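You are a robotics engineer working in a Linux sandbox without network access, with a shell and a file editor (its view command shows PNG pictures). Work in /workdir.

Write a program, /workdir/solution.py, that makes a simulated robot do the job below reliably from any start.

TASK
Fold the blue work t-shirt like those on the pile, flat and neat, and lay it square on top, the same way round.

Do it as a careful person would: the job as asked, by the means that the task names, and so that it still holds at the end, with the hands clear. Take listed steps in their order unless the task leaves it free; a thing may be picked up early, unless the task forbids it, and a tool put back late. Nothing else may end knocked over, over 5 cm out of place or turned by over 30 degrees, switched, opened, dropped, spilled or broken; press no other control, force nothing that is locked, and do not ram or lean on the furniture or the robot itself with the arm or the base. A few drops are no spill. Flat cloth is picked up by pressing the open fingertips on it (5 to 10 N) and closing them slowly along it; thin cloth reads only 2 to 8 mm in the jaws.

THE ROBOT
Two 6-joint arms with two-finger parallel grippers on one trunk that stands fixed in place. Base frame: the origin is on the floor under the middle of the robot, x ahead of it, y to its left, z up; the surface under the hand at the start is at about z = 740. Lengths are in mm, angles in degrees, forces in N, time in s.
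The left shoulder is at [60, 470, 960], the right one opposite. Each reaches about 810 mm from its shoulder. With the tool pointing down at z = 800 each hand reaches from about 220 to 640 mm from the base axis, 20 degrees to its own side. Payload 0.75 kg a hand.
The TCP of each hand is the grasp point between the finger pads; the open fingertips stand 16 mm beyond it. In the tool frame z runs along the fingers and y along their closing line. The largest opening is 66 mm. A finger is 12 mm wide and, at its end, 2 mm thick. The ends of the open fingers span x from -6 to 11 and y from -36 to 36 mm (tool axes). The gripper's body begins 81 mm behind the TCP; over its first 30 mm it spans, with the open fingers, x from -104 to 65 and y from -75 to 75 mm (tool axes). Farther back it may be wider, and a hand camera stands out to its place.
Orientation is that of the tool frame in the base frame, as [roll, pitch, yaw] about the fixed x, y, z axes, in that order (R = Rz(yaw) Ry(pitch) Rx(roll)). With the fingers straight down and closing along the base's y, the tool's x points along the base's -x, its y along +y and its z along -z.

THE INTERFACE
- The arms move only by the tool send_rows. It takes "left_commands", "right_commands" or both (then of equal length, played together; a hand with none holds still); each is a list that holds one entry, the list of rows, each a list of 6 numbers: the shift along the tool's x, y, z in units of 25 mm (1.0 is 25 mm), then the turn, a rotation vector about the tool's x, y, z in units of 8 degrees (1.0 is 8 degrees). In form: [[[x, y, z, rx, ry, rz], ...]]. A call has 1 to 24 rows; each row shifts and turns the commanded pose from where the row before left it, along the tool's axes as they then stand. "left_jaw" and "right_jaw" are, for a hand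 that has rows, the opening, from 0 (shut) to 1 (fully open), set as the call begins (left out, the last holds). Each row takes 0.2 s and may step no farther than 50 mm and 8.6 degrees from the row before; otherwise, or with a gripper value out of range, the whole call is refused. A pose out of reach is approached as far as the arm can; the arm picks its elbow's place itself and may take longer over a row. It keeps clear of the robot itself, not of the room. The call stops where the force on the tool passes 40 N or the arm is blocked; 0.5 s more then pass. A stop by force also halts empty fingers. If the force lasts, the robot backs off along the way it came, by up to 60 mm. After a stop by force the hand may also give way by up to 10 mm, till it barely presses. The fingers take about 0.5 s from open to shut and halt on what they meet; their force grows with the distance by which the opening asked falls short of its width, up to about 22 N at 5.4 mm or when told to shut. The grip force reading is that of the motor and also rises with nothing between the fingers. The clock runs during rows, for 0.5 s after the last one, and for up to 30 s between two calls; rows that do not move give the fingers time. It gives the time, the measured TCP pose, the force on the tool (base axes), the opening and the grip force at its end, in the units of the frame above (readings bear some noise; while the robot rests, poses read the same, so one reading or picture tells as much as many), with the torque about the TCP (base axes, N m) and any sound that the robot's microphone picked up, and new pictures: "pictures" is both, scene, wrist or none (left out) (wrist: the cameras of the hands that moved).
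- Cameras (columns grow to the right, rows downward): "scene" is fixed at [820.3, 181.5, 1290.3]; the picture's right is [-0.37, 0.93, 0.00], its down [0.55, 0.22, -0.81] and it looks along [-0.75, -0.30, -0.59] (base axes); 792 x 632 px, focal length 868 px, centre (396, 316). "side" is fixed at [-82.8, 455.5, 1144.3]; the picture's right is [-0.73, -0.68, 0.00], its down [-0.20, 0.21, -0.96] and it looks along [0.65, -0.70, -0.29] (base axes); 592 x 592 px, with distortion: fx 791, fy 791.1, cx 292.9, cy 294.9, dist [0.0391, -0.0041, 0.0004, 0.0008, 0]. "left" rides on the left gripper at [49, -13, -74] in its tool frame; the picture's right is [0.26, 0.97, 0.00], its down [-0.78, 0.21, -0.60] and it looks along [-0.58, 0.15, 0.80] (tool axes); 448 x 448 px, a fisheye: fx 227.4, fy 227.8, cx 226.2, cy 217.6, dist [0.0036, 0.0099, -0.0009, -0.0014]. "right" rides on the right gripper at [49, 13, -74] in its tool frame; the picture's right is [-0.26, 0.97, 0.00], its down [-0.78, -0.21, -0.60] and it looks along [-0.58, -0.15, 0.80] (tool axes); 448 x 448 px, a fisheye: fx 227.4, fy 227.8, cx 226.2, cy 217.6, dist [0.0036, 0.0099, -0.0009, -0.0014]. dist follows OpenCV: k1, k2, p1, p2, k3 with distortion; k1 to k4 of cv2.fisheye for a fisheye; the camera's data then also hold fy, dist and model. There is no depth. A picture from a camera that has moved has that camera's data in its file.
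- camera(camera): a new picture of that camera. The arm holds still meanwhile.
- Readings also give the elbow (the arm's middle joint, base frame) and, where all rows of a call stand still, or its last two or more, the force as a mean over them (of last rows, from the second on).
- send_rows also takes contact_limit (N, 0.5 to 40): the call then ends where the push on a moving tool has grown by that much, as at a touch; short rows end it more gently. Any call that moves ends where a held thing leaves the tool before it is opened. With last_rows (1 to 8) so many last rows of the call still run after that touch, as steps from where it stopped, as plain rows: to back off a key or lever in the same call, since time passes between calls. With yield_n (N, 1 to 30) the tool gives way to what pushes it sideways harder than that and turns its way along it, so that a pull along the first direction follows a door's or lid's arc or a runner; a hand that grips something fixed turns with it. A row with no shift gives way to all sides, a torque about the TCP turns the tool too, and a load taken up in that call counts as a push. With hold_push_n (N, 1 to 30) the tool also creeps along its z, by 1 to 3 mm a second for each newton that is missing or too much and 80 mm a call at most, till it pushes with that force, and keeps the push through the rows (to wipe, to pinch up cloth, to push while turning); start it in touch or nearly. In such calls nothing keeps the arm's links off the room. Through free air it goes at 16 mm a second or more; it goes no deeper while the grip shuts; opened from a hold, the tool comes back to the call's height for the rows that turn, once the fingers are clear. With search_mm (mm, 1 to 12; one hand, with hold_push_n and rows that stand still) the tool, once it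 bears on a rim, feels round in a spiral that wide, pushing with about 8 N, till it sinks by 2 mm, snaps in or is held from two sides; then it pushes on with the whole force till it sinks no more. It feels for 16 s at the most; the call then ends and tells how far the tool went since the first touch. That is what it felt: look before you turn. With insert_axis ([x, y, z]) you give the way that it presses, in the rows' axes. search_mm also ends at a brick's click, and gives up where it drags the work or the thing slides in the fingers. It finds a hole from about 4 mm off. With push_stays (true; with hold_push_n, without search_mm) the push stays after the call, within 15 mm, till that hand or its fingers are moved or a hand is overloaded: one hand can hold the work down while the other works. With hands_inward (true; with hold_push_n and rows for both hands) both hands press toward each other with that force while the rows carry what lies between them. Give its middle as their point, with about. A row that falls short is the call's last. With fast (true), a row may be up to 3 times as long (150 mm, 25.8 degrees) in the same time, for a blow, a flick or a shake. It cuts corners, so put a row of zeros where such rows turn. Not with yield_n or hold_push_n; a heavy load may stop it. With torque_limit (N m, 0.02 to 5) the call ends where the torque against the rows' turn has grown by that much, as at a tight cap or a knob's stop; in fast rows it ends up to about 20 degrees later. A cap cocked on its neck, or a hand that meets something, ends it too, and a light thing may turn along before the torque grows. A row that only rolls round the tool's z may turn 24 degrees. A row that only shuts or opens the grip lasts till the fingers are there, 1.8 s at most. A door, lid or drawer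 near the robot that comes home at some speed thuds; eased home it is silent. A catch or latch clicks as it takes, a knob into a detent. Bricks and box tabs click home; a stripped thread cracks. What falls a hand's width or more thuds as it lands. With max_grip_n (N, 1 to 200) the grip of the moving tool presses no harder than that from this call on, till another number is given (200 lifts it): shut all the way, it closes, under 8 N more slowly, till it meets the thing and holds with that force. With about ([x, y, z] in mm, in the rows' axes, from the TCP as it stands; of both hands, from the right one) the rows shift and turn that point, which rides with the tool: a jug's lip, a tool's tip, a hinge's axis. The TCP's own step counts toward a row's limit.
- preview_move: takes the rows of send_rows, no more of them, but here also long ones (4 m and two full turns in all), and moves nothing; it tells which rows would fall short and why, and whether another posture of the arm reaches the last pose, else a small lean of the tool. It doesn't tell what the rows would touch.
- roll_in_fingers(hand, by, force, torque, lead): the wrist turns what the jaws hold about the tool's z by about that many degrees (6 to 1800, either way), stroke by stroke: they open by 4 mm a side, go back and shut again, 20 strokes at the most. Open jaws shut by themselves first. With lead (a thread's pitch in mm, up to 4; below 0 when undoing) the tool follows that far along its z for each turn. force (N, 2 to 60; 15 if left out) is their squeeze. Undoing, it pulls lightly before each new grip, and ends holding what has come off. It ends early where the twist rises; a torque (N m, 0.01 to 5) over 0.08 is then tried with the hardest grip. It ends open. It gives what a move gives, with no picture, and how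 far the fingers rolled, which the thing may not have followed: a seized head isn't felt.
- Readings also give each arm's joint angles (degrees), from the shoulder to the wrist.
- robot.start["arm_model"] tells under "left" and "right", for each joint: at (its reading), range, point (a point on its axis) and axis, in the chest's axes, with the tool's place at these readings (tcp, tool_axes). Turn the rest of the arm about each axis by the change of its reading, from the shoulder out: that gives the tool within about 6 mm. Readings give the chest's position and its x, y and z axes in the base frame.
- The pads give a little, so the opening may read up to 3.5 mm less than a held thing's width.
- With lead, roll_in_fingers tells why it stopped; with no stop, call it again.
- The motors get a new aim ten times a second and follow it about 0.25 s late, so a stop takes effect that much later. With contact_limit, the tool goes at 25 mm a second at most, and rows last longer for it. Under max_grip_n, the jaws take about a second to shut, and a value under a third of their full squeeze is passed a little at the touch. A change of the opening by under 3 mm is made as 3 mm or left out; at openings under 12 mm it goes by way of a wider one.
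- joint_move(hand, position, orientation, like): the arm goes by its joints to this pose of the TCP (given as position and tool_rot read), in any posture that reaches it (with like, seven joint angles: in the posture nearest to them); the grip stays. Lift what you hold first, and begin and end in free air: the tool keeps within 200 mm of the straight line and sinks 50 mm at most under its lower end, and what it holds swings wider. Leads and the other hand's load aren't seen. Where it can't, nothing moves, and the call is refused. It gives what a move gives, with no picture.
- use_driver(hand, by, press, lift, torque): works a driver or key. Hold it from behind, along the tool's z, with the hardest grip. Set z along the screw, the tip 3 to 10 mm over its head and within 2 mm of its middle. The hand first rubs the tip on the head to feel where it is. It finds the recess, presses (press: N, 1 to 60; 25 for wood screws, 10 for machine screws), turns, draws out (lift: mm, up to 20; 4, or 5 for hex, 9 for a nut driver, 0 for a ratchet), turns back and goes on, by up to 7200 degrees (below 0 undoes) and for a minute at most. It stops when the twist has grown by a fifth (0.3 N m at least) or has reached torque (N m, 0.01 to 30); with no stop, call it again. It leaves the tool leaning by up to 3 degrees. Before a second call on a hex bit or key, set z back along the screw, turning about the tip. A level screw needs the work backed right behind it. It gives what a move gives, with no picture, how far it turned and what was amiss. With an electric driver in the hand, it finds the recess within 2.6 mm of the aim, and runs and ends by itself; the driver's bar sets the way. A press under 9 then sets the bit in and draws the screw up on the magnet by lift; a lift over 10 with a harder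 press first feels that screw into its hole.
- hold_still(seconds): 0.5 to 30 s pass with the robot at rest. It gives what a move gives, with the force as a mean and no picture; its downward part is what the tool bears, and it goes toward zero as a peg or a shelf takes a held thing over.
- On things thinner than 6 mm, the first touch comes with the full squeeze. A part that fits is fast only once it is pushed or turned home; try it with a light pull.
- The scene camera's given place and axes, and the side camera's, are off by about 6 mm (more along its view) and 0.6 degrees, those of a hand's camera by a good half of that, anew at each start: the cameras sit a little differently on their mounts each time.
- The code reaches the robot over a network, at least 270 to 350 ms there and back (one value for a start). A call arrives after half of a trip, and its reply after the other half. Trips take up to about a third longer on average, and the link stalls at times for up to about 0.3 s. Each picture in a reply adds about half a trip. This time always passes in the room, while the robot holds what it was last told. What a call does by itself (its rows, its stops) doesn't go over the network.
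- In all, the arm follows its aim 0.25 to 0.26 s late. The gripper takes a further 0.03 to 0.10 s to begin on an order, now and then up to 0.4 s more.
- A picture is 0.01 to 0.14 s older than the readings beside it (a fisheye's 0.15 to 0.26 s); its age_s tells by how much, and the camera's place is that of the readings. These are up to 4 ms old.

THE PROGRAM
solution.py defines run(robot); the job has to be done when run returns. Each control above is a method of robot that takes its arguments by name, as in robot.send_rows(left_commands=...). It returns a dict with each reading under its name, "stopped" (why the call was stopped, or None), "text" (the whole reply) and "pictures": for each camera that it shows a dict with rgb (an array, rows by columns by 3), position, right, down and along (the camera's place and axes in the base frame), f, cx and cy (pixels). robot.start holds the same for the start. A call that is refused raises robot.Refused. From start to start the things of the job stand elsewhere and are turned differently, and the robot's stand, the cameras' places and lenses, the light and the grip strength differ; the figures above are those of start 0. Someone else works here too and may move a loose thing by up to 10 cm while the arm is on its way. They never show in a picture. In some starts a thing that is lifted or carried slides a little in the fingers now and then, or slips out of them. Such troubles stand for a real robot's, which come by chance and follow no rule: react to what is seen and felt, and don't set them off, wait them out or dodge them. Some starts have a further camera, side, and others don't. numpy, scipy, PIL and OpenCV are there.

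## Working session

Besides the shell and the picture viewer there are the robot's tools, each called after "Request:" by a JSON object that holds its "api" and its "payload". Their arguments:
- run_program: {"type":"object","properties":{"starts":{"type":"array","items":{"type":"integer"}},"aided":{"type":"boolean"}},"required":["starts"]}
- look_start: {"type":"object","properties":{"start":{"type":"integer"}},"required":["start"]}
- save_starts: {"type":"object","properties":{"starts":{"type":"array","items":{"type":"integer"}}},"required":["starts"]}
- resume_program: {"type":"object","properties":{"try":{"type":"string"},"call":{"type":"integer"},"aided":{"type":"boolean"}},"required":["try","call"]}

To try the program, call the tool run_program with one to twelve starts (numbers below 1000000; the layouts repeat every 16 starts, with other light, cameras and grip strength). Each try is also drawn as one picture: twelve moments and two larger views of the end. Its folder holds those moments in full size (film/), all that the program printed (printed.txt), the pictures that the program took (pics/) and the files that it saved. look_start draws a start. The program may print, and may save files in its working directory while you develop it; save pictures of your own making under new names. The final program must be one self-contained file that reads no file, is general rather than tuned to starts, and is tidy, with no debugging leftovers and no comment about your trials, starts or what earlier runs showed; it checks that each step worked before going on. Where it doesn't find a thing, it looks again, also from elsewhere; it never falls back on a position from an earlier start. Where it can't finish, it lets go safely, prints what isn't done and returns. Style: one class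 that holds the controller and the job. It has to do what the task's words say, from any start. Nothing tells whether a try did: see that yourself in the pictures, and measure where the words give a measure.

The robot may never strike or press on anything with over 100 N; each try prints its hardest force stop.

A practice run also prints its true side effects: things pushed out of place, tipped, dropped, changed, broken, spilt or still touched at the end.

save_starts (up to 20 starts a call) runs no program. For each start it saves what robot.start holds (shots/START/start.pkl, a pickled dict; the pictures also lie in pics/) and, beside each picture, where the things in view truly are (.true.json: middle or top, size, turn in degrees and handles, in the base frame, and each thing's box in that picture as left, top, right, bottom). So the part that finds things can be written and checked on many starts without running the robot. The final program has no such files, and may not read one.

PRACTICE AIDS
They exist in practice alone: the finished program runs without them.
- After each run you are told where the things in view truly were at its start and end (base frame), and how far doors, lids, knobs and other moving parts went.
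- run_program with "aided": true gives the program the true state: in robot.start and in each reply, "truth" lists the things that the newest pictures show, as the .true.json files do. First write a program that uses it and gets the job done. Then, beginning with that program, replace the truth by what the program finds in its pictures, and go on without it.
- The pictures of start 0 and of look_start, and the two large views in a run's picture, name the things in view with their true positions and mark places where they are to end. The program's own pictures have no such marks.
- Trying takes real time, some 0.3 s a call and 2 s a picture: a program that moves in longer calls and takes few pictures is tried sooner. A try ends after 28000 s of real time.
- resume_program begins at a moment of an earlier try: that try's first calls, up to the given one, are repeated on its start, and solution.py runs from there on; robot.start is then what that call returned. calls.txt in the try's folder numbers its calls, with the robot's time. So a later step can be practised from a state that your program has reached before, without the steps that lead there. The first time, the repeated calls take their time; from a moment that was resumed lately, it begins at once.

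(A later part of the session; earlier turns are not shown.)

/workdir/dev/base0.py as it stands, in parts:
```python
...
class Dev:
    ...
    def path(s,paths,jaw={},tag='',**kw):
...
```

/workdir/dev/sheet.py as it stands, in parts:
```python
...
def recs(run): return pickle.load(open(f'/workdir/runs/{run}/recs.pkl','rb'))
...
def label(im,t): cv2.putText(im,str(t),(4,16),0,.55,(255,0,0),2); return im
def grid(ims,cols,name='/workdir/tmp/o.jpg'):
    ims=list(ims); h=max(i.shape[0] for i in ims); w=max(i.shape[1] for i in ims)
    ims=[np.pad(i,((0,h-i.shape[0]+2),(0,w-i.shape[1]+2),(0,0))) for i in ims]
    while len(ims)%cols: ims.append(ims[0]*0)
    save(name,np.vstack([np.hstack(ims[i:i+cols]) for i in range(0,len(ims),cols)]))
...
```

View /workdir/tmp/a.jpg

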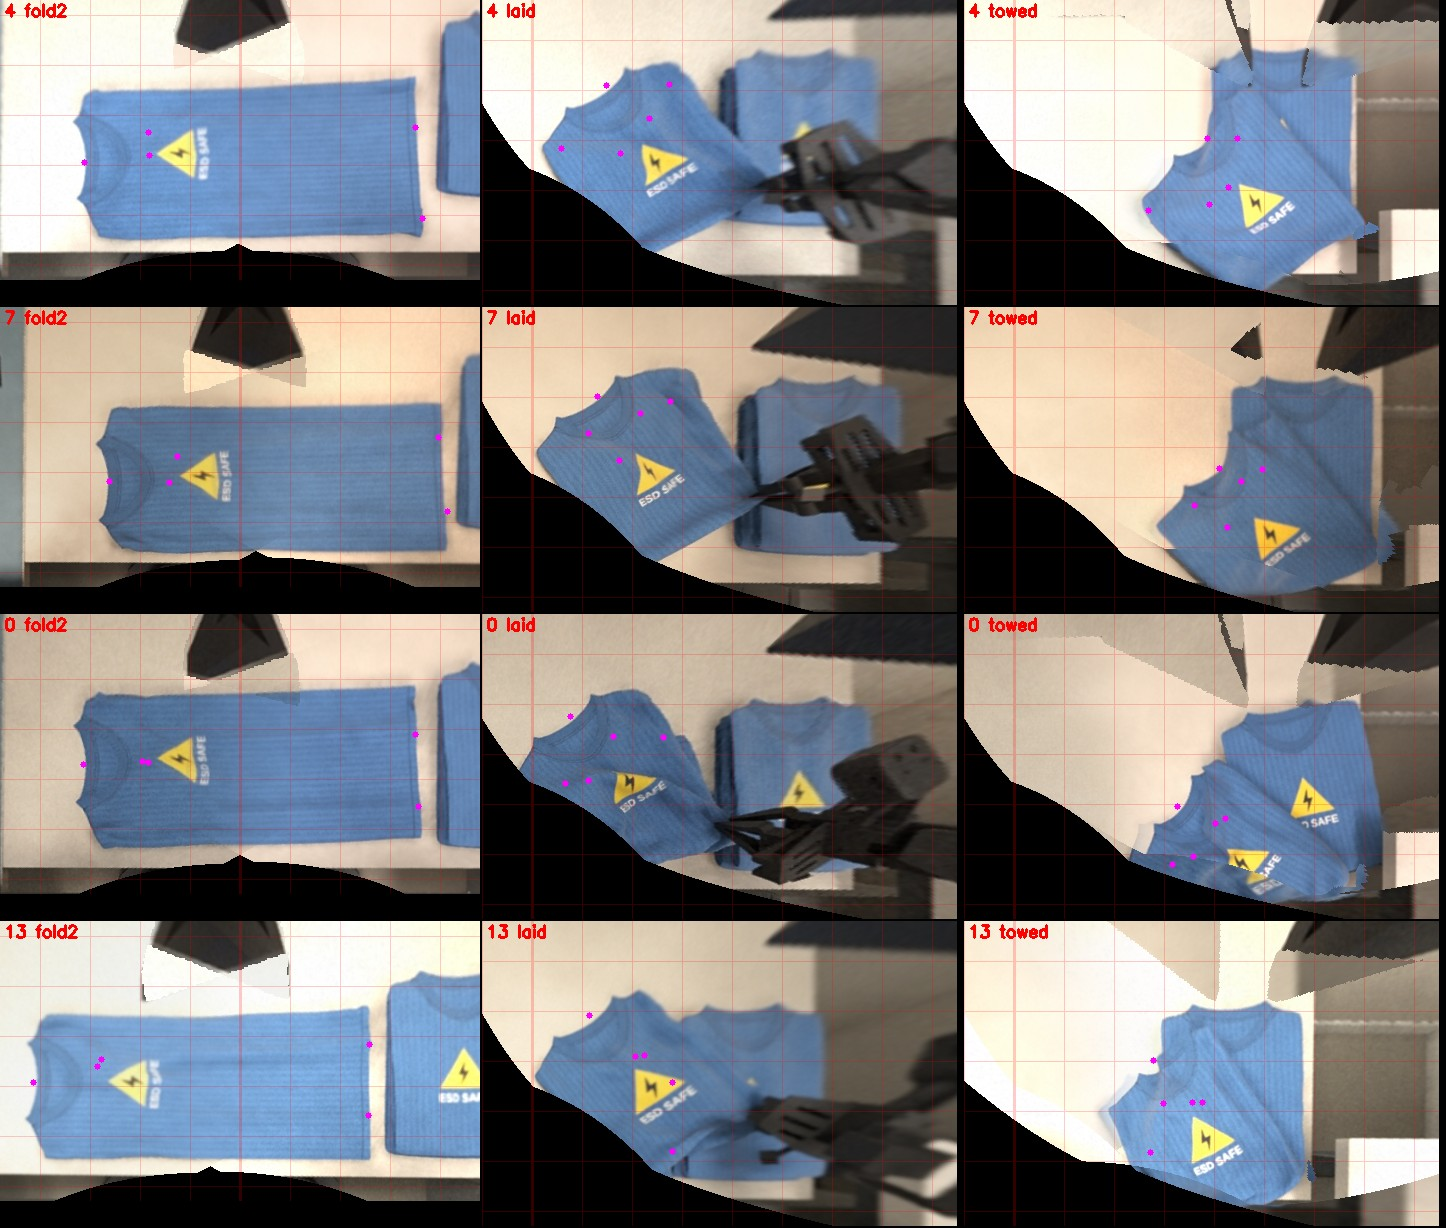

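View /workdir/tmp/b.jpg

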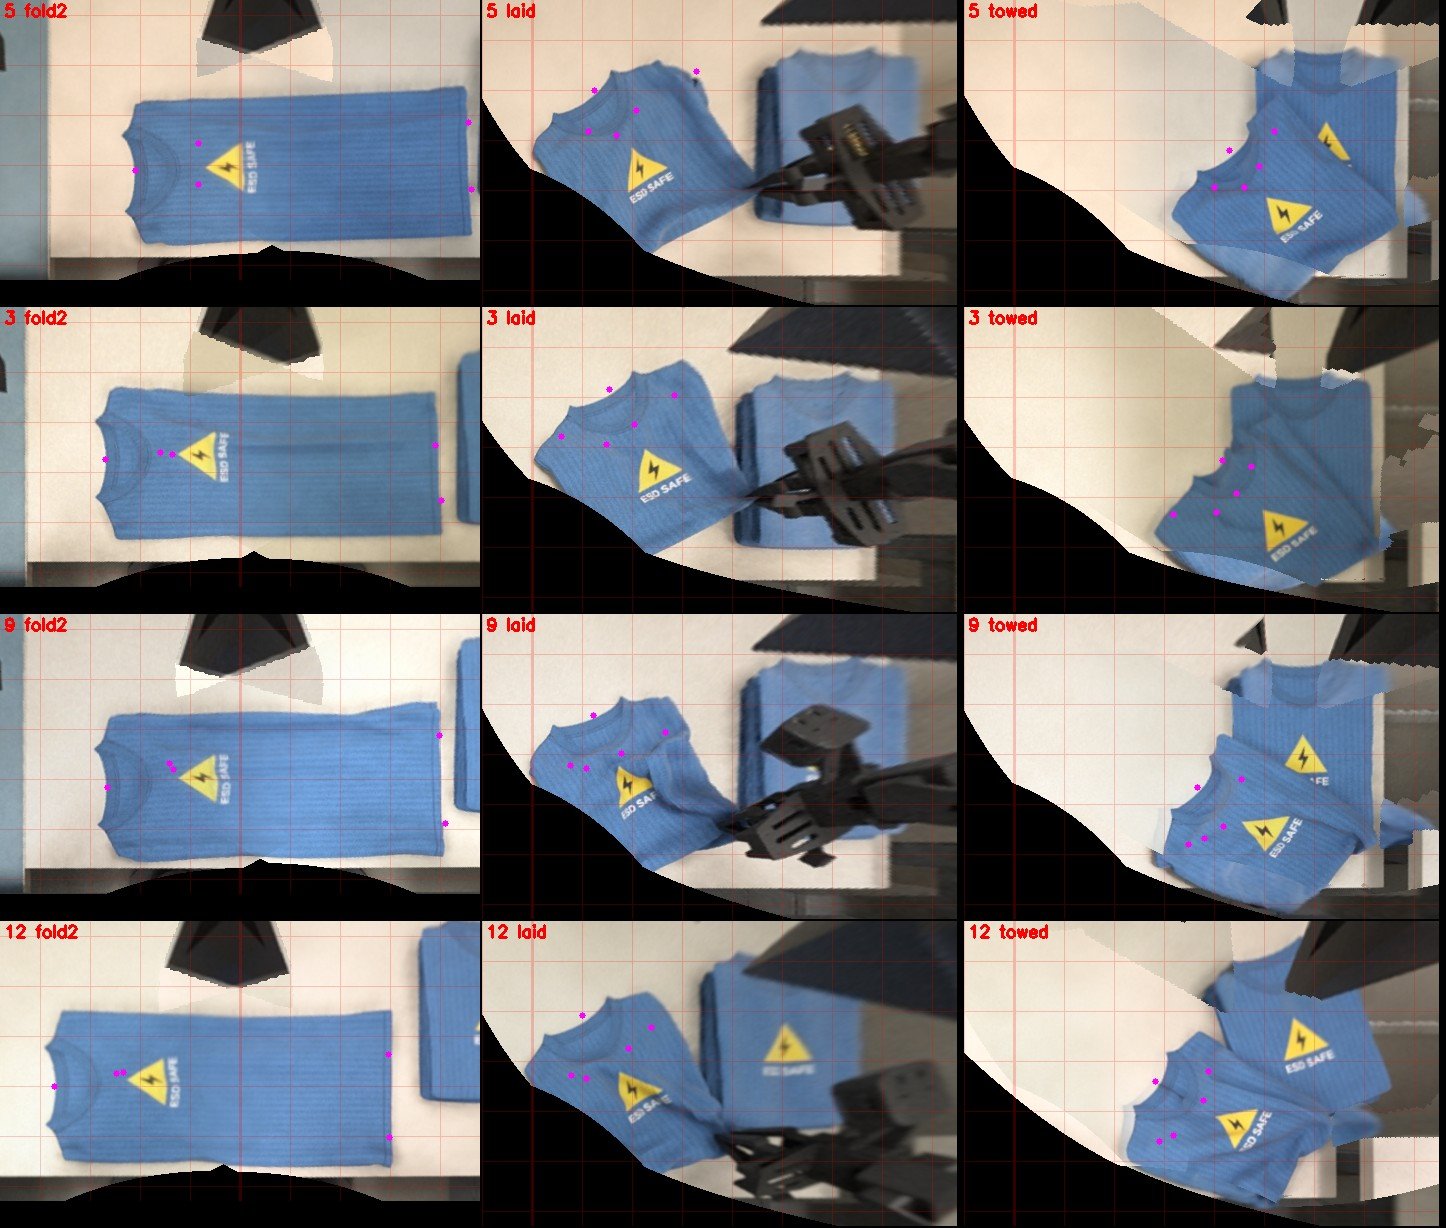

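View /workdir/tmp/c.jpg

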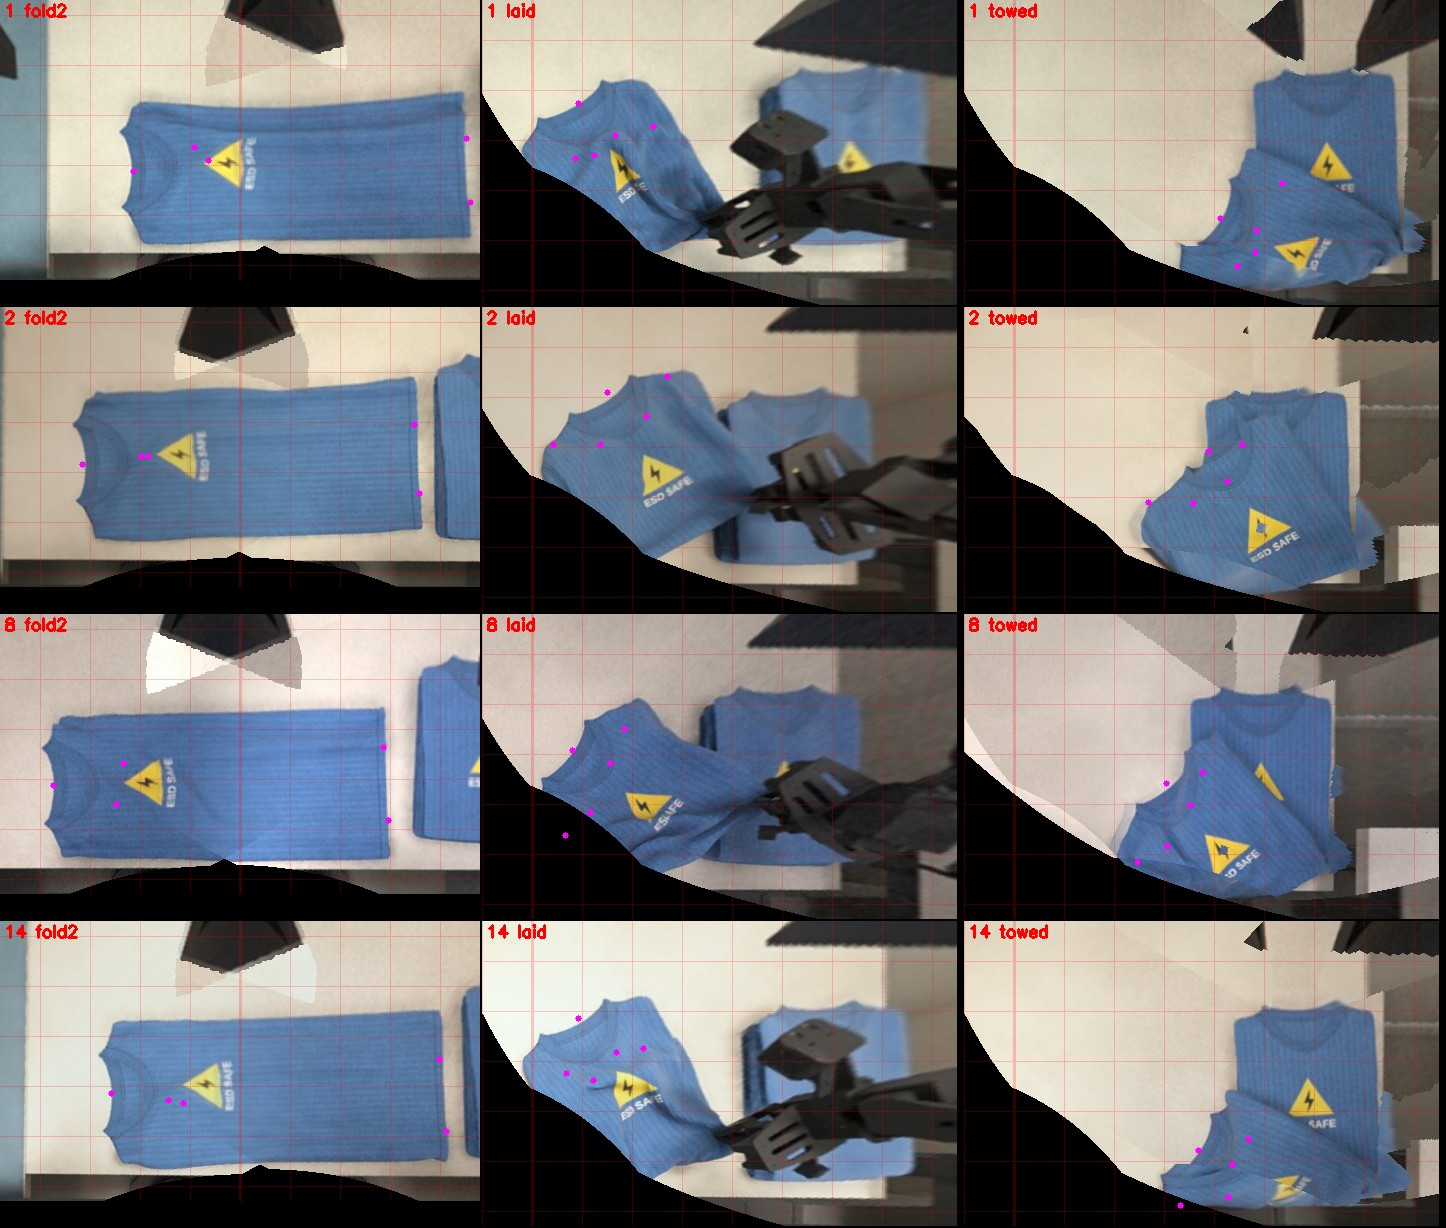

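```bash
cd /workdir && python3 -c "
import sys; sys.path.insert(0,'dev')
from sheet import *
out=[]
for r,cam in [(4,'scene'),(7,'scene'),(2,'scene'),(5,'scene')]:
  for t,V,T in recs(f'008_start{r}'):
    if t in ('snap lift3','snap turn3','snap laid3','snap towed') and V[0][0]==cam: out.append(label(cv2.resize(V[0][1]['rgb'],None,fx=.6,fy=.6),str(r)+t))
grid(out,4)
"; ls -la --time-style=full-iso runs/008_start*/log.txt | cut -c30-; ls -la --time-style=full-iso solution.py
```

```text
4 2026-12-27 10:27:04.358906015 +0000 runs/008_start0/log.txt
7 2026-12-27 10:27:33.426904710 +0000 runs/008_start1/log.txt
7 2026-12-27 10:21:48.502920200 +0000 runs/008_start12/log.txt
6 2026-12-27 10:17:49.314930941 +0000 runs/008_start13/log.txt
9 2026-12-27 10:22:34.966918113 +0000 runs/008_start14/log.txt
9 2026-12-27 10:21:24.026921299 +0000 runs/008_start2/log.txt
4 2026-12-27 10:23:46.458914903 +0000 runs/008_start3/log.txt
7 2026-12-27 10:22:02.466919573 +0000 runs/008_start4/log.txt
2 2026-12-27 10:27:17.094905443 +0000 runs/008_start5/log.txt
9 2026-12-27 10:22:56.210917159 +0000 runs/008_start7/log.txt
5 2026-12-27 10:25:01.458911534 +0000 runs/008_start8/log.txt
4 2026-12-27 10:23:47.794914843 +0000 runs/008_start9/log.txt
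-rw-r--r-- 1 agent agent 27178 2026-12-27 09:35:43.779963339 +0000 solution.py
```

View /workdir/tmp/o.jpg

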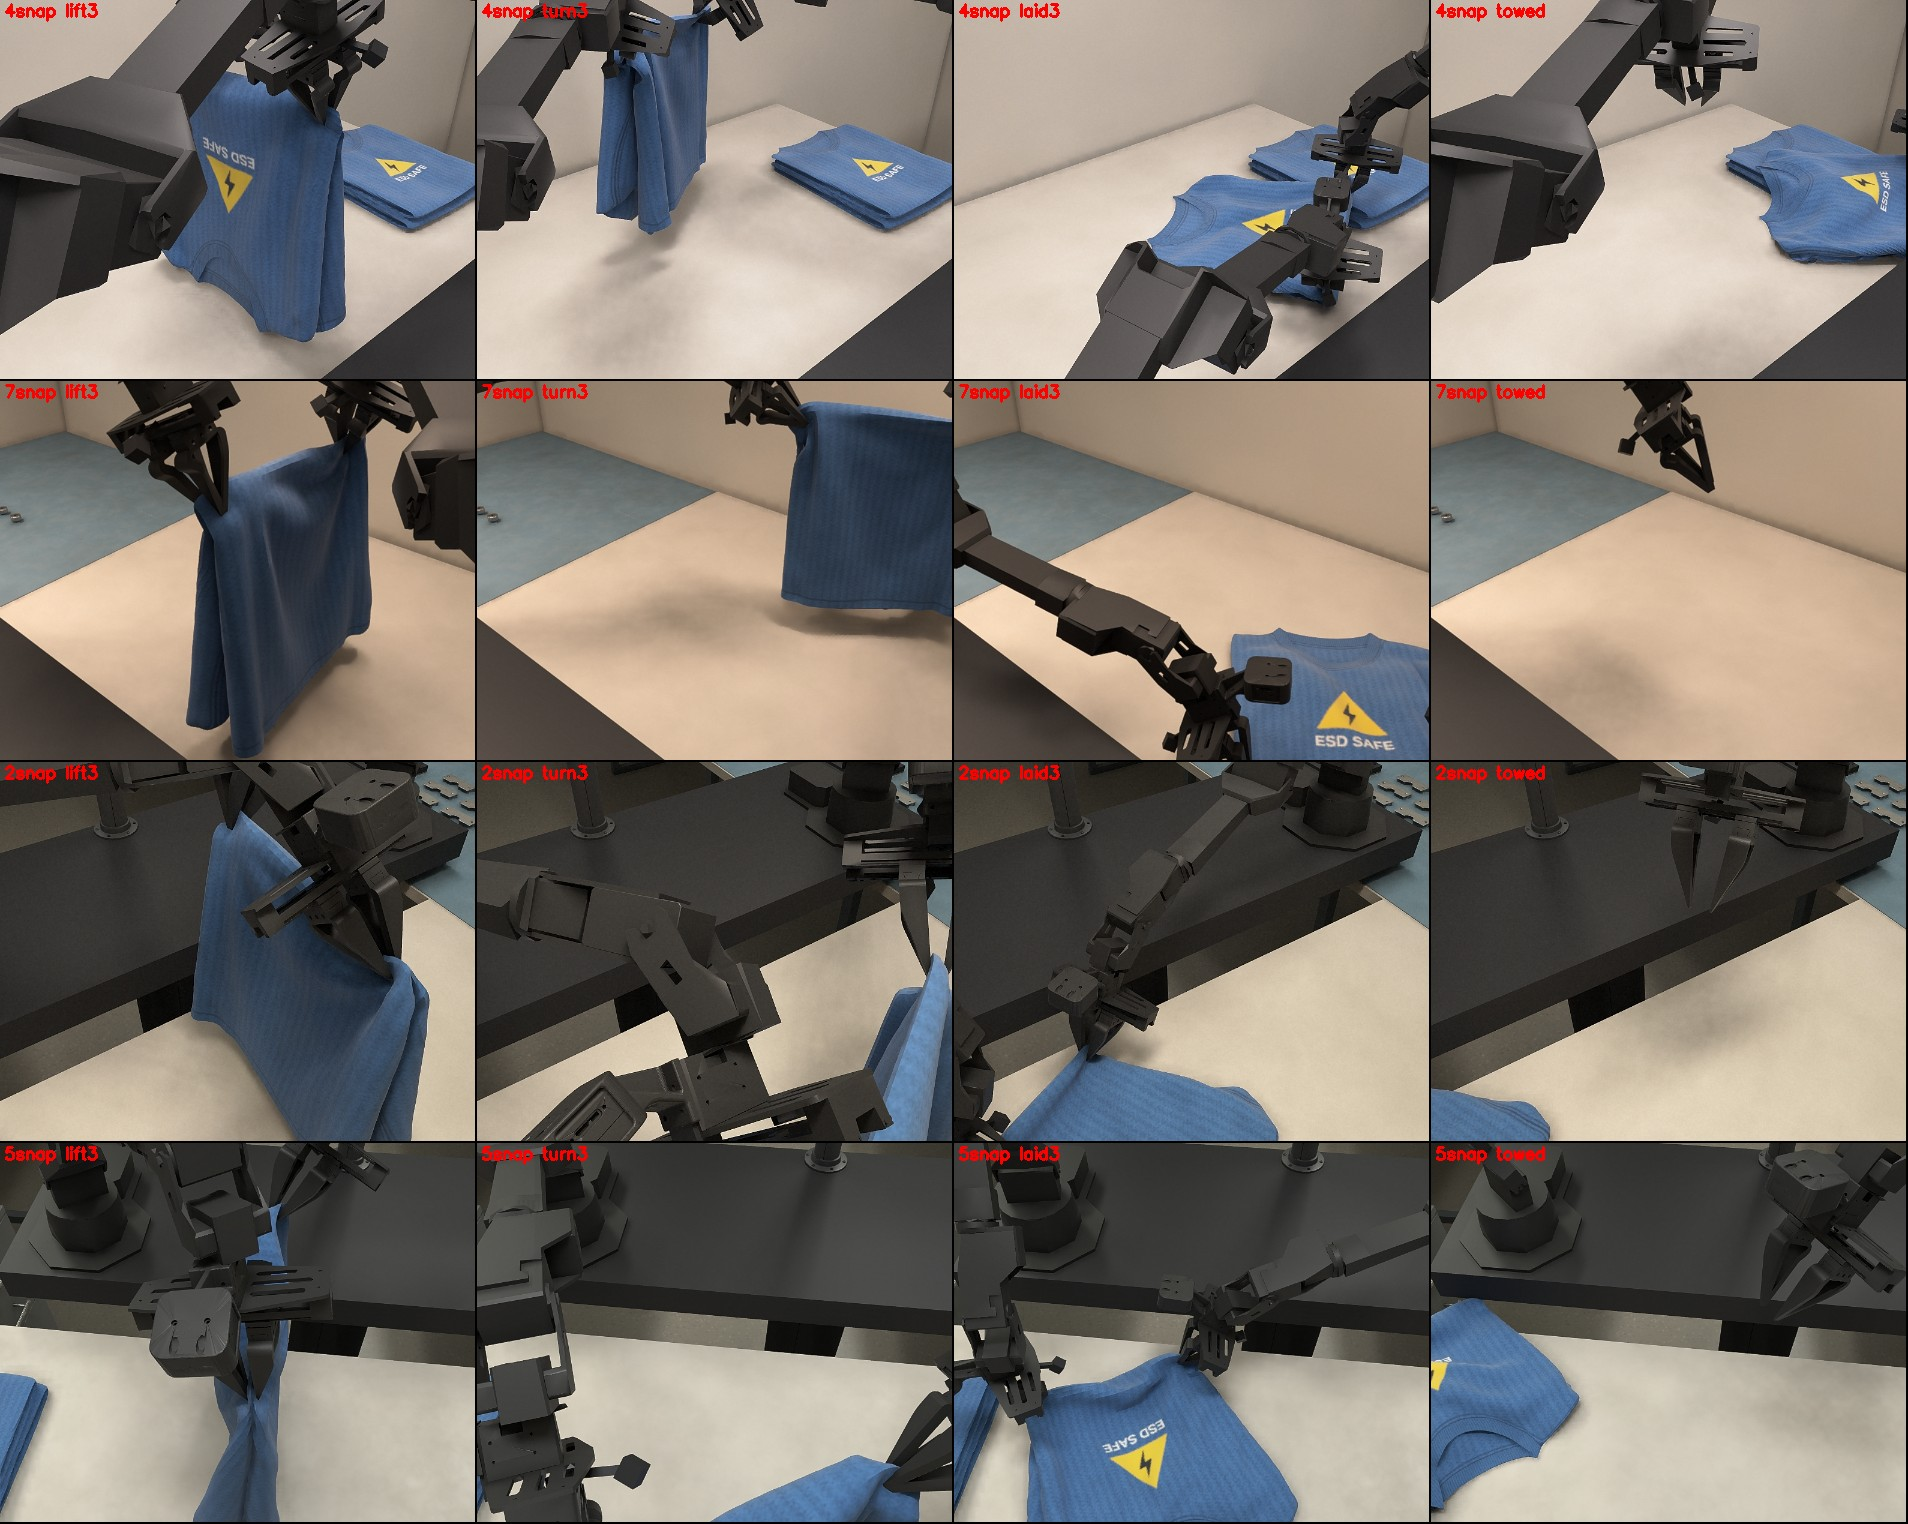

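```bash
cd /workdir && for n in 4 7; do sed -n '/MARK strip/,$p' runs/008_start$n/log.txt | grep -v STATE | sed -e "s/'corners'.*'own_corners'/own/" | cut -c1-230; done; grep TEXT runs/008_start*/log.txt | cut -c1-260
```

```text
MARK strip
strip 254.0 550.0 -33.0
closing [89.99999999999999, 90.0]
hover    t=94.5 l tip=[281.1 -35.1 766.4] err=[ 2.1 -2.1  3.4] rot=[ 0.1 -0.6 -0.1] F=[-0.4  1.1  2.3] w=65.5 g=0.1 q=[52. 59. -2. 72. 68.] 
hover    t=94.5 r tip=[526.5 -34.  775.8] err=[ 1.5 -1.   3.5] rot=[ 0.  -0.1 -0.2] F=[-3.3 -4.4  3.2] w=65.8 g=0.0 q=[ 62.  42. -24.  65.  54.] 
down     t=95.9 l tip=[280.7 -34.3 740.4] err=[ 3.8 -3.4  7.4] rot=[-0.2 -0.7 -0.2] F=[-0.2 -1.5  6.5] w=65.5 g=0.2 q=[54. 60. -2. 68. 68.] 
down     t=95.9 r tip=[525.6 -34.6 745.7] err=[ 2.1 -2.5  3.4] rot=[-0.5  0.1 -0.1] F=[-8.7 -9.1  3.8] w=65.8 g=0.0 q=[ 65.  42. -24.  63.  55.] 
down     t=96.9 l tip=[280.7 -34.3 740.3] err=[ 3.8 -3.4  8.5] rot=[-0.2 -0.7 -0.2] F=[-2.2  2.8  8.6] w=65.5 g=0.2 q=[54. 60. -2. 68. 68.] 
down     t=96.9 r tip=[526.8 -33.8 744.7] err=[ 3.3 -1.7  5.9] rot=[-0.4 -0.2 -0.1] F=[-8.4 -8.8  5.8] w=65.8 g=0.1 q=[ 65.  41. -24.  62.  55.] 
down     t=98.1 l tip=[280.7 -34.3 740.2] err=[ 3.8 -3.4  8.4] rot=[-0.2 -0.7 -0.2] F=[-1.1  2.8  8.9] w=65.5 g=0.1 q=[54. 60. -2. 68. 68.] 
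down     t=98.1 r tip=[528.  -32.7 744.7] err=[ 4.5 -0.6  7.8] rot=[-0.3 -0.4 -0.1] F=[-6.  -6.3  6.1] w=65.8 g=0.0 q=[ 66.  41. -24.  62.  55.] 
down     t=99.2 l tip=[280.7 -34.3 740.1] err=[ 3.8 -3.4  8.3] rot=[-0.2 -0.7 -0.1] F=[-0.9  2.4  9.2] w=65.5 g=0.1 q=[54. 60. -2. 68. 68.] 
down     t=99.2 r tip=[528.3 -32.4 744.8] err=[ 4.8 -0.3  9.4] rot=[-0.2 -0.5 -0. ] F=[-5.7 -6.5  7.6] w=65.8 g=0.0 q=[ 66.  41. -24.  62.  55.] 
shut     t=103.2 l tip=[282.4 -35.4 740.1] err=[ 5.5 -4.5  8.6] rot=[-0.6 -1.  -0.1] F=[-1.1  2.4  9.7] w=5.8 g=29.4 q=[54. 60. -2. 67. 68.] 
shut     t=103.2 r tip=[529.6 -30.2 744.6] err=[6.1 1.8 9.5] rot=[ 0.4 -1.  -0.1] F=[-1.6 -2.5  6.6] w=6.8 g=28.6 q=[ 66.  41. -24.  62.  56.] 
lift     t=107.1 l tip=[ 278.9  -33.4 1089.2] err=[  1.9  -0.4 -12.8] rot=[-17.2  -7.8   1. ] F=[ 3.7 -7.9 -0.2] w=5.5 g=28.4 q=[29. 41. -2. 94. 69.] 
lift     t=107.1 r tip=[ 524.1  -33.1 1084.6] err=[ -2.9  -0.1 -17.4] rot=[ 16.9 -16.8  -2.5] F=[ 1.9  4.  -1.4] w=6.6 g=29.0 q=[ 34.  42. -26.  70.  56.] 
TRUTH lift3 {'centre': [407.0, -34.0, 946.0], own: [[254.0, -50.0, 786.0], [535.0, -33.0, 792.0], [453.0, -51.0, 827.0], [357.0, -41.0, 876.0]], 'lies_open': 0.09, 'neck': [401.0, -7.0, 770.0]}
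turn     t=111.7 l tip=[ 578.5  -11.8 1104. ] err=[-8.3  3.2 12. ] rot=[-40.3 -42.8   1.8] F=[ 1.6 -2.6  1. ] w=5.5 g=28.0 q=[ 37.  41.  -3.  46. -13.] 
turn     t=111.7 r tip=[ 700.  -217.7 1097.5] err=[-11.8  13.8   5.5] rot=[ 21.5 -49.2  -3.6] F=[-2.   1.4  2.4] w=6.5 g=27.7 q=[ 38.  42. -42.  56. 114.] 
TRUTH turn3 {'centre': [637.0, -117.0, 967.0], own: [[559.0, -4.0, 811.0], [680.0, -200.0, 802.0], [645.0, -154.0, 847.0], [613.0, -90.0, 906.0]], 'lies_open': 0.08, 'neck': [646.0, -90.0, 795.0]}
lay      t=118.1 l tip=[ 279.1 -189.4  769.3] err=[4.1 5.6 5.3] rot=[-29.4 -10.8   1.2] F=[-2.6 10.6  2.4] w=5.5 g=27.6 q=[64. 41. -4. 47. 16.] 
lay      t=118.1 r tip=[ 401.9 -406.1  801.8] err=[ 1.9  5.4 -2.2] rot=[ 0.6 -0.   0.1] F=[ 4.3  4.4 -2.8] w=6.3 g=27.5 q=[ 15. 125. -38.  44. 107.] 
TRUTH laid3 {'centre': [446.0, -246.0, 759.0], own: [[484.0, -58.0, 742.0], [611.0, -275.0, 744.0], [545.0, -234.0, 747.0], [474.0, -176.0, 744.0]], 'lies_open': 0.32, 'neck': [609.0, -147.0, 742.0]}
open     t=121.5 l tip=[ 279.7 -191.   769.8] err=[4.7 4.  5.6] rot=[-30.  -10.8   1.1] F=[-0.5  4.9  1.9] w=19.5 g=0.1 q=[64. 41. -3. 46. 16.] 
up       t=123.3 l tip=[ 266.  -186.3  815.1] err=[  3.    8.7 -19.1] rot=[-28.   -9.8   1.1] F=[ 1.1 -2.8 -5.6] w=19.5 g=0.1 q=[59. 41. -3. 53. 16.] 
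view     t=126.2 l tip=[ 399.6  -59.5 1067.2] err=[ -0.4   0.5 -12.8] rot=[-8.5 -5.7  0.6] F=[  8.3 -13.1   5.3] w=19.5 g=0.1 q=[33. 43. -6. 72. 12.] 
TRUTH laid {'centre': [446.0, -248.0, 758.0], own: [[483.0, -59.0, 742.0], [611.0, -275.0, 744.0], [544.0, -235.0, 747.0], [473.0, -177.0, 744.0]], 'lies_open': 0.32, 'neck': [609.0, -148.0, 742.0]}
MARK laid
tow      t=129.9 r tip=[ 338.1 -651.   800.4] err=[ 0.1  7.  -3.6] rot=[ 1.  -0.   0.8] F=[-4.2  3.6  1.6] w=6.3 g=27.5 q=[  8. 137. -43.  27.  78.] 
TRUTH towed {'centre': [359.0, -474.0, 776.0], own: [[360.0, -269.0, 742.0], [504.0, -446.0, 789.0], [406.0, -430.0, 794.0], [371.0, -390.0, 769.0]], 'lies_open': 0.29, 'neck': [502.0, -387.0, 752.0]}
open     t=132.5 r tip=[ 337.6 -653.5  800.6] err=[-0.4  4.5 -3.6] rot=[ 1.  -0.2  0.3] F=[-1.   0.7  1.8] w=19.3 g=0.0 q=[  8. 137. -42.  27.  78.] 
up       t=134.2 r tip=[ 323.4 -664.8  865. ] err=[-2.6  5.2 -9.2] rot=[1.3 0.4 0.2] F=[-0.3 -0.3 -5. ] w=19.3 g=0.1 q=[ -3. 134. -28.  38.  58.] 
view     t=137.5 l tip=[ 398.8  -59.4 1069.4] err=[ -1.2   0.6 -10.6] rot=[-8.7 -5.8  0.5] F=[ 3.7 -6.6  1.4] w=19.5 g=0.2 q=[33. 43. -6. 72. 12.] 
view     t=137.5 r tip=[ 397.2 -483.7 1128.5] err=[-2.8 -3.7 -1.5] rot=[ 0.6 -0.1 -0.5] F=[-5.3 -0.8 -4. ] w=19.3 g=0.0 q=[-7. 82. -4. 99. -3.] 
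TRUTH towed {'centre': [358.0, -474.0, 774.0], own: [[360.0, -269.0, 742.0], [504.0, -446.0, 789.0], [406.0, -429.0, 794.0], [371.0, -390.0, 768.0]], 'lies_open': 0.3, 'neck': [503.0, -387.0, 751.0]}
MARK towed
MARK strip
strip 242.0 524.0 -84.0
closing [90.00000000000001, 90.0]
hover    t=88.2 l tip=[268.6 -82.1 768.8] err=[ 1.6  1.9 -1. ] rot=[ 0.4 -0.3  0.1] F=[-3.8 12.8  1. ] w=66.0 g=0.1 q=[62. 41. -3. 76. 70.] 
hover    t=88.2 r tip=[499.8 -86.9 769.7] err=[ 0.8 -2.9  0.2] rot=[-0.6  0.2  0. ] F=[-9.4 -7.5  1.8] w=66.0 g=0.1 q=[60. 43. -4. 76. 41.] 
down     t=89.7 l tip=[270.4 -88.3 746.2] err=[ 5.  -2.3  6.5] rot=[-0.7 -0.8 -0.2] F=[ 2.4 -7.5  9.5] w=66.0 g=0.0 q=[64. 40. -3. 73. 70.] 
down     t=89.7 r tip=[501.1 -82.6 743.9] err=[ 2.9 -1.4  4.4] rot=[-0.3 -0.1 -0.1] F=[-8.8 -8.6  5.6] w=65.9 g=0.0 q=[64. 42. -4. 73. 42.] 
down     t=90.7 l tip=[270.5 -88.5 746.3] err=[ 5.1 -2.6  6.6] rot=[-0.8 -0.8 -0.2] F=[ 3.2 -7.7  9.5] w=66.0 g=0.1 q=[64. 40. -3. 73. 70.] 
down     t=90.7 r tip=[501.6 -82.  743.6] err=[ 3.4 -0.9  6.1] rot=[-0.2 -0.2 -0.1] F=[-7.8 -8.   7.2] w=65.9 g=0.2 q=[64. 42. -4. 73. 42.] 
shut     t=94.1 l tip=[270.9 -89.2 746.2] err=[ 5.5 -3.3  6.7] rot=[-1.2 -1.   0. ] F=[  4.6 -10.6   7.5] w=8.8 g=23.0 q=[64. 41. -3. 72. 70.] 
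shut     t=94.1 r tip=[503.  -80.3 743.5] err=[4.8 0.8 6.3] rot=[ 0.3 -0.5 -0.2] F=[-1.9 -2.   6.1] w=6.9 g=13.4 q=[64. 42. -4. 73. 42.] 
lift     t=97.7 l tip=[ 268.4  -84.1 1085. ] err=[  3.4  -0.1 -17. ] rot=[-23.9  -9.5  -1.8] F=[ 2.7 -6.3 -1.8] w=8.5 g=22.8 q=[31. 41. -4. 80. 68.] 
lift     t=97.7 r tip=[ 501.7  -82.6 1086.4] err=[  0.7   1.4 -15.6] rot=[ 17.5 -19.4  -1.8] F=[6.7 6.3 2.9] w=6.6 g=12.5 q=[30. 42. -4. 80. 43.] 
TRUTH lift3 {'centre': [397.0, -87.0, 942.0], own: [[293.0, -104.0, 784.0], [523.0, -100.0, 796.0], [449.0, -83.0, 813.0], [338.0, -120.0, 857.0]], 'lies_open': 0.09, 'neck': [387.0, -64.0, 765.0]}
turn     t=102.2 l tip=[ 583.6  -14.8 1090.6] err=[-3.2  0.2 -1.4] rot=[-35.6 -38.8  -2.8] F=[-9.8  8.2 -3.4] w=8.2 g=21.8 q=[ 39.  41.   9.  43. -28.] 
turn     t=102.2 r tip=[ 702.4 -216.5 1092.7] err=[-2.4  2.9  0.7] rot=[ 19.7 -47.6  -2.5] F=[-1.5 -0.4  1.4] w=6.5 g=12.7 q=[37. 41. -6. 51. 86.] 
TRUTH turn3 {'centre': [652.0, -123.0, 952.0], own: [[604.0, -68.0, 796.0], [690.0, -207.0, 799.0], [672.0, -156.0, 827.0], [591.0, -90.0, 873.0]], 'lies_open': 0.08, 'neck': [655.0, -97.0, 778.0]}
lay      t=108.3 l tip=[ 275.  -194.4  765.2] err=[-0.   0.6  1.2] rot=[-24.7  -7.9  -2.2] F=[-4.4 12.8  2.9] w=8.1 g=21.5 q=[66. 40.  2. 43.  8.] 
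lay      t=108.3 r tip=[ 393.4 -396.5  801.1] err=[ 0.4  2.9 -2.9] rot=[ 0.2  0.8 -0.1] F=[ 5.4  1.4 -2.9] w=6.2 g=12.1 q=[ 15. 121.  -5.  44.  74.] 
TRUTH laid3 {'centre': [449.0, -245.0, 758.0], own: [[526.0, -113.0, 744.0], [592.0, -276.0, 752.0], [567.0, -217.0, 741.0], [474.0, -174.0, 752.0]], 'lies_open': 0.32, 'neck': [602.0, -130.0, 742.0]}
open     t=116.0 l tip=[ 274.4 -193.9  759.4] err=[-0.6  1.1 -4.8] rot=[-24.9  -8.1  -2.3] F=[ 1.3 -2.4 -0.6] w=20.2 g=0.1 q=[66. 41.  2. 42.  8.] 
up       t=117.7 l tip=[ 263.2 -189.5  813.7] err=[  0.2   5.5 -20.5] rot=[-23.3  -7.2  -2.3] F=[ 1.3 -5.8 -3.9] w=20.0 g=0.0 q=[60. 41.  2. 49.  8.] 
view     t=120.6 l tip=[ 401.1  -61.8 1065.6] err=[  1.1  -1.8 -14.4] rot=[-8.4 -6.  -1.1] F=[  7.7 -13.2   4.4] w=20.0 g=0.0 q=[34. 42. -1. 69.  5.] 
TRUTH laid {'centre': [449.0, -245.0, 757.0], own: [[527.0, -113.0, 743.0], [592.0, -276.0, 752.0], [567.0, -217.0, 741.0], [474.0, -174.0, 752.0]], 'lies_open': 0.32, 'neck': [602.0, -130.0, 742.0]}
MARK laid
tow      t=124.8 r tip=[ 296.6 -689.6  800.6] err=[ 2.6  8.4 -3.4] rot=[ 1.2 -0.1  0.7] F=[-3.5  4.8 -0.2] w=6.4 g=11.4 q=[ 12. 126.  -2.  41.  25.] 
TRUTH towed {'centre': [332.0, -513.0, 776.0], own: [[383.0, -360.0, 742.0], [456.0, -496.0, 805.0], [432.0, -456.0, 792.0], [340.0, -427.0, 767.0]], 'lies_open': 0.29, 'neck': [458.0, -411.0, 745.0]}
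open     t=127.4 r tip=[ 295.8 -691.6  800.7] err=[ 1.8  6.4 -3.5] rot=[ 1.3 -0.2 -0.2] F=[-0.7  2.8  2.2] w=19.4 g=0.4 q=[ 12. 126.  -2.  41.  26.] 
up       t=129.0 r tip=[ 282.3 -702.9  861.6] err=[  0.3   7.1 -12.6] rot=[ 2.1  0.4 -0. ] F=[-0.2 -0.5 -3.7] w=19.4 g=0.1 q=[  4. 122.  -2.  54.  22.] 
view     t=132.3 l tip=[ 400.4  -61.1 1067.7] err=[  0.4  -1.1 -12.3] rot=[-8.5 -6.  -1.1] F=[ 5.  -7.8  2.5] w=20.0 g=0.1 q=[34. 43. -1. 69.  5.] 
view     t=132.3 r tip=[ 398.6 -520.5 1126.6] err=[-1.4 -0.5 -3.4] rot=[ 0.7  0.1 -0.3] F=[-4.9  1.4 -5.9] w=19.4 g=0.1 q=[ -6.  82.  -1.  97. -10.] 
TRUTH towed {'centre': [330.0, -512.0, 774.0], own: [[383.0, -360.0, 742.0], [456.0, -496.0, 805.0], [432.0, -455.0, 791.0], [340.0, -427.0, 766.0]], 'lies_open': 0.29, 'neck': [458.0, -411.0, 745.0]}
MARK towed
runs/008_start13/log.txt:   TEXT right hand out of reach, approached as far as the arm can: row 2 (row 2: the arm would meet the other arm; short by 3.0 mm and 0.0 degrees)
runs/008_start13/log.txt:   TEXT right hand out of reach, approached as far as the arm can: row 1 (row 1: the arm would meet the other arm; short by 4.0 mm and 0.0 degrees)
runs/008_start13/log.txt:   TEXT right hand out of reach, approached as far as the arm can: row 1 (row 1: the arm would meet the other arm; short by 4.0 mm and 0.0 degrees)
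runs/008_start13/log.txt:   TEXT left hand out of reach, approached as far as the arm can: row 1 (row 1: the arm would meet the other arm; short by 11.0 mm and 0.0 degrees)
runs/008_start13/log.txt:   TEXT left hand out of reach, approached as far as the arm can: row 3 (row 3: the arm would meet the other arm; short by 20.0 mm and 2.0 degrees)
runs/008_start8/log.txt:   TEXT left hand out of reach, approached as far as the arm can: row 11 (row 11: the arm would meet the other arm; short by 24.0 mm and 0.0 degrees)
runs/008_start8/log.txt:   TEXT left hand out of reach, approached as far as the arm can: row 2 (row 2: the arm would meet the other arm; short by 21.0 mm and 4.0 degrees)
```

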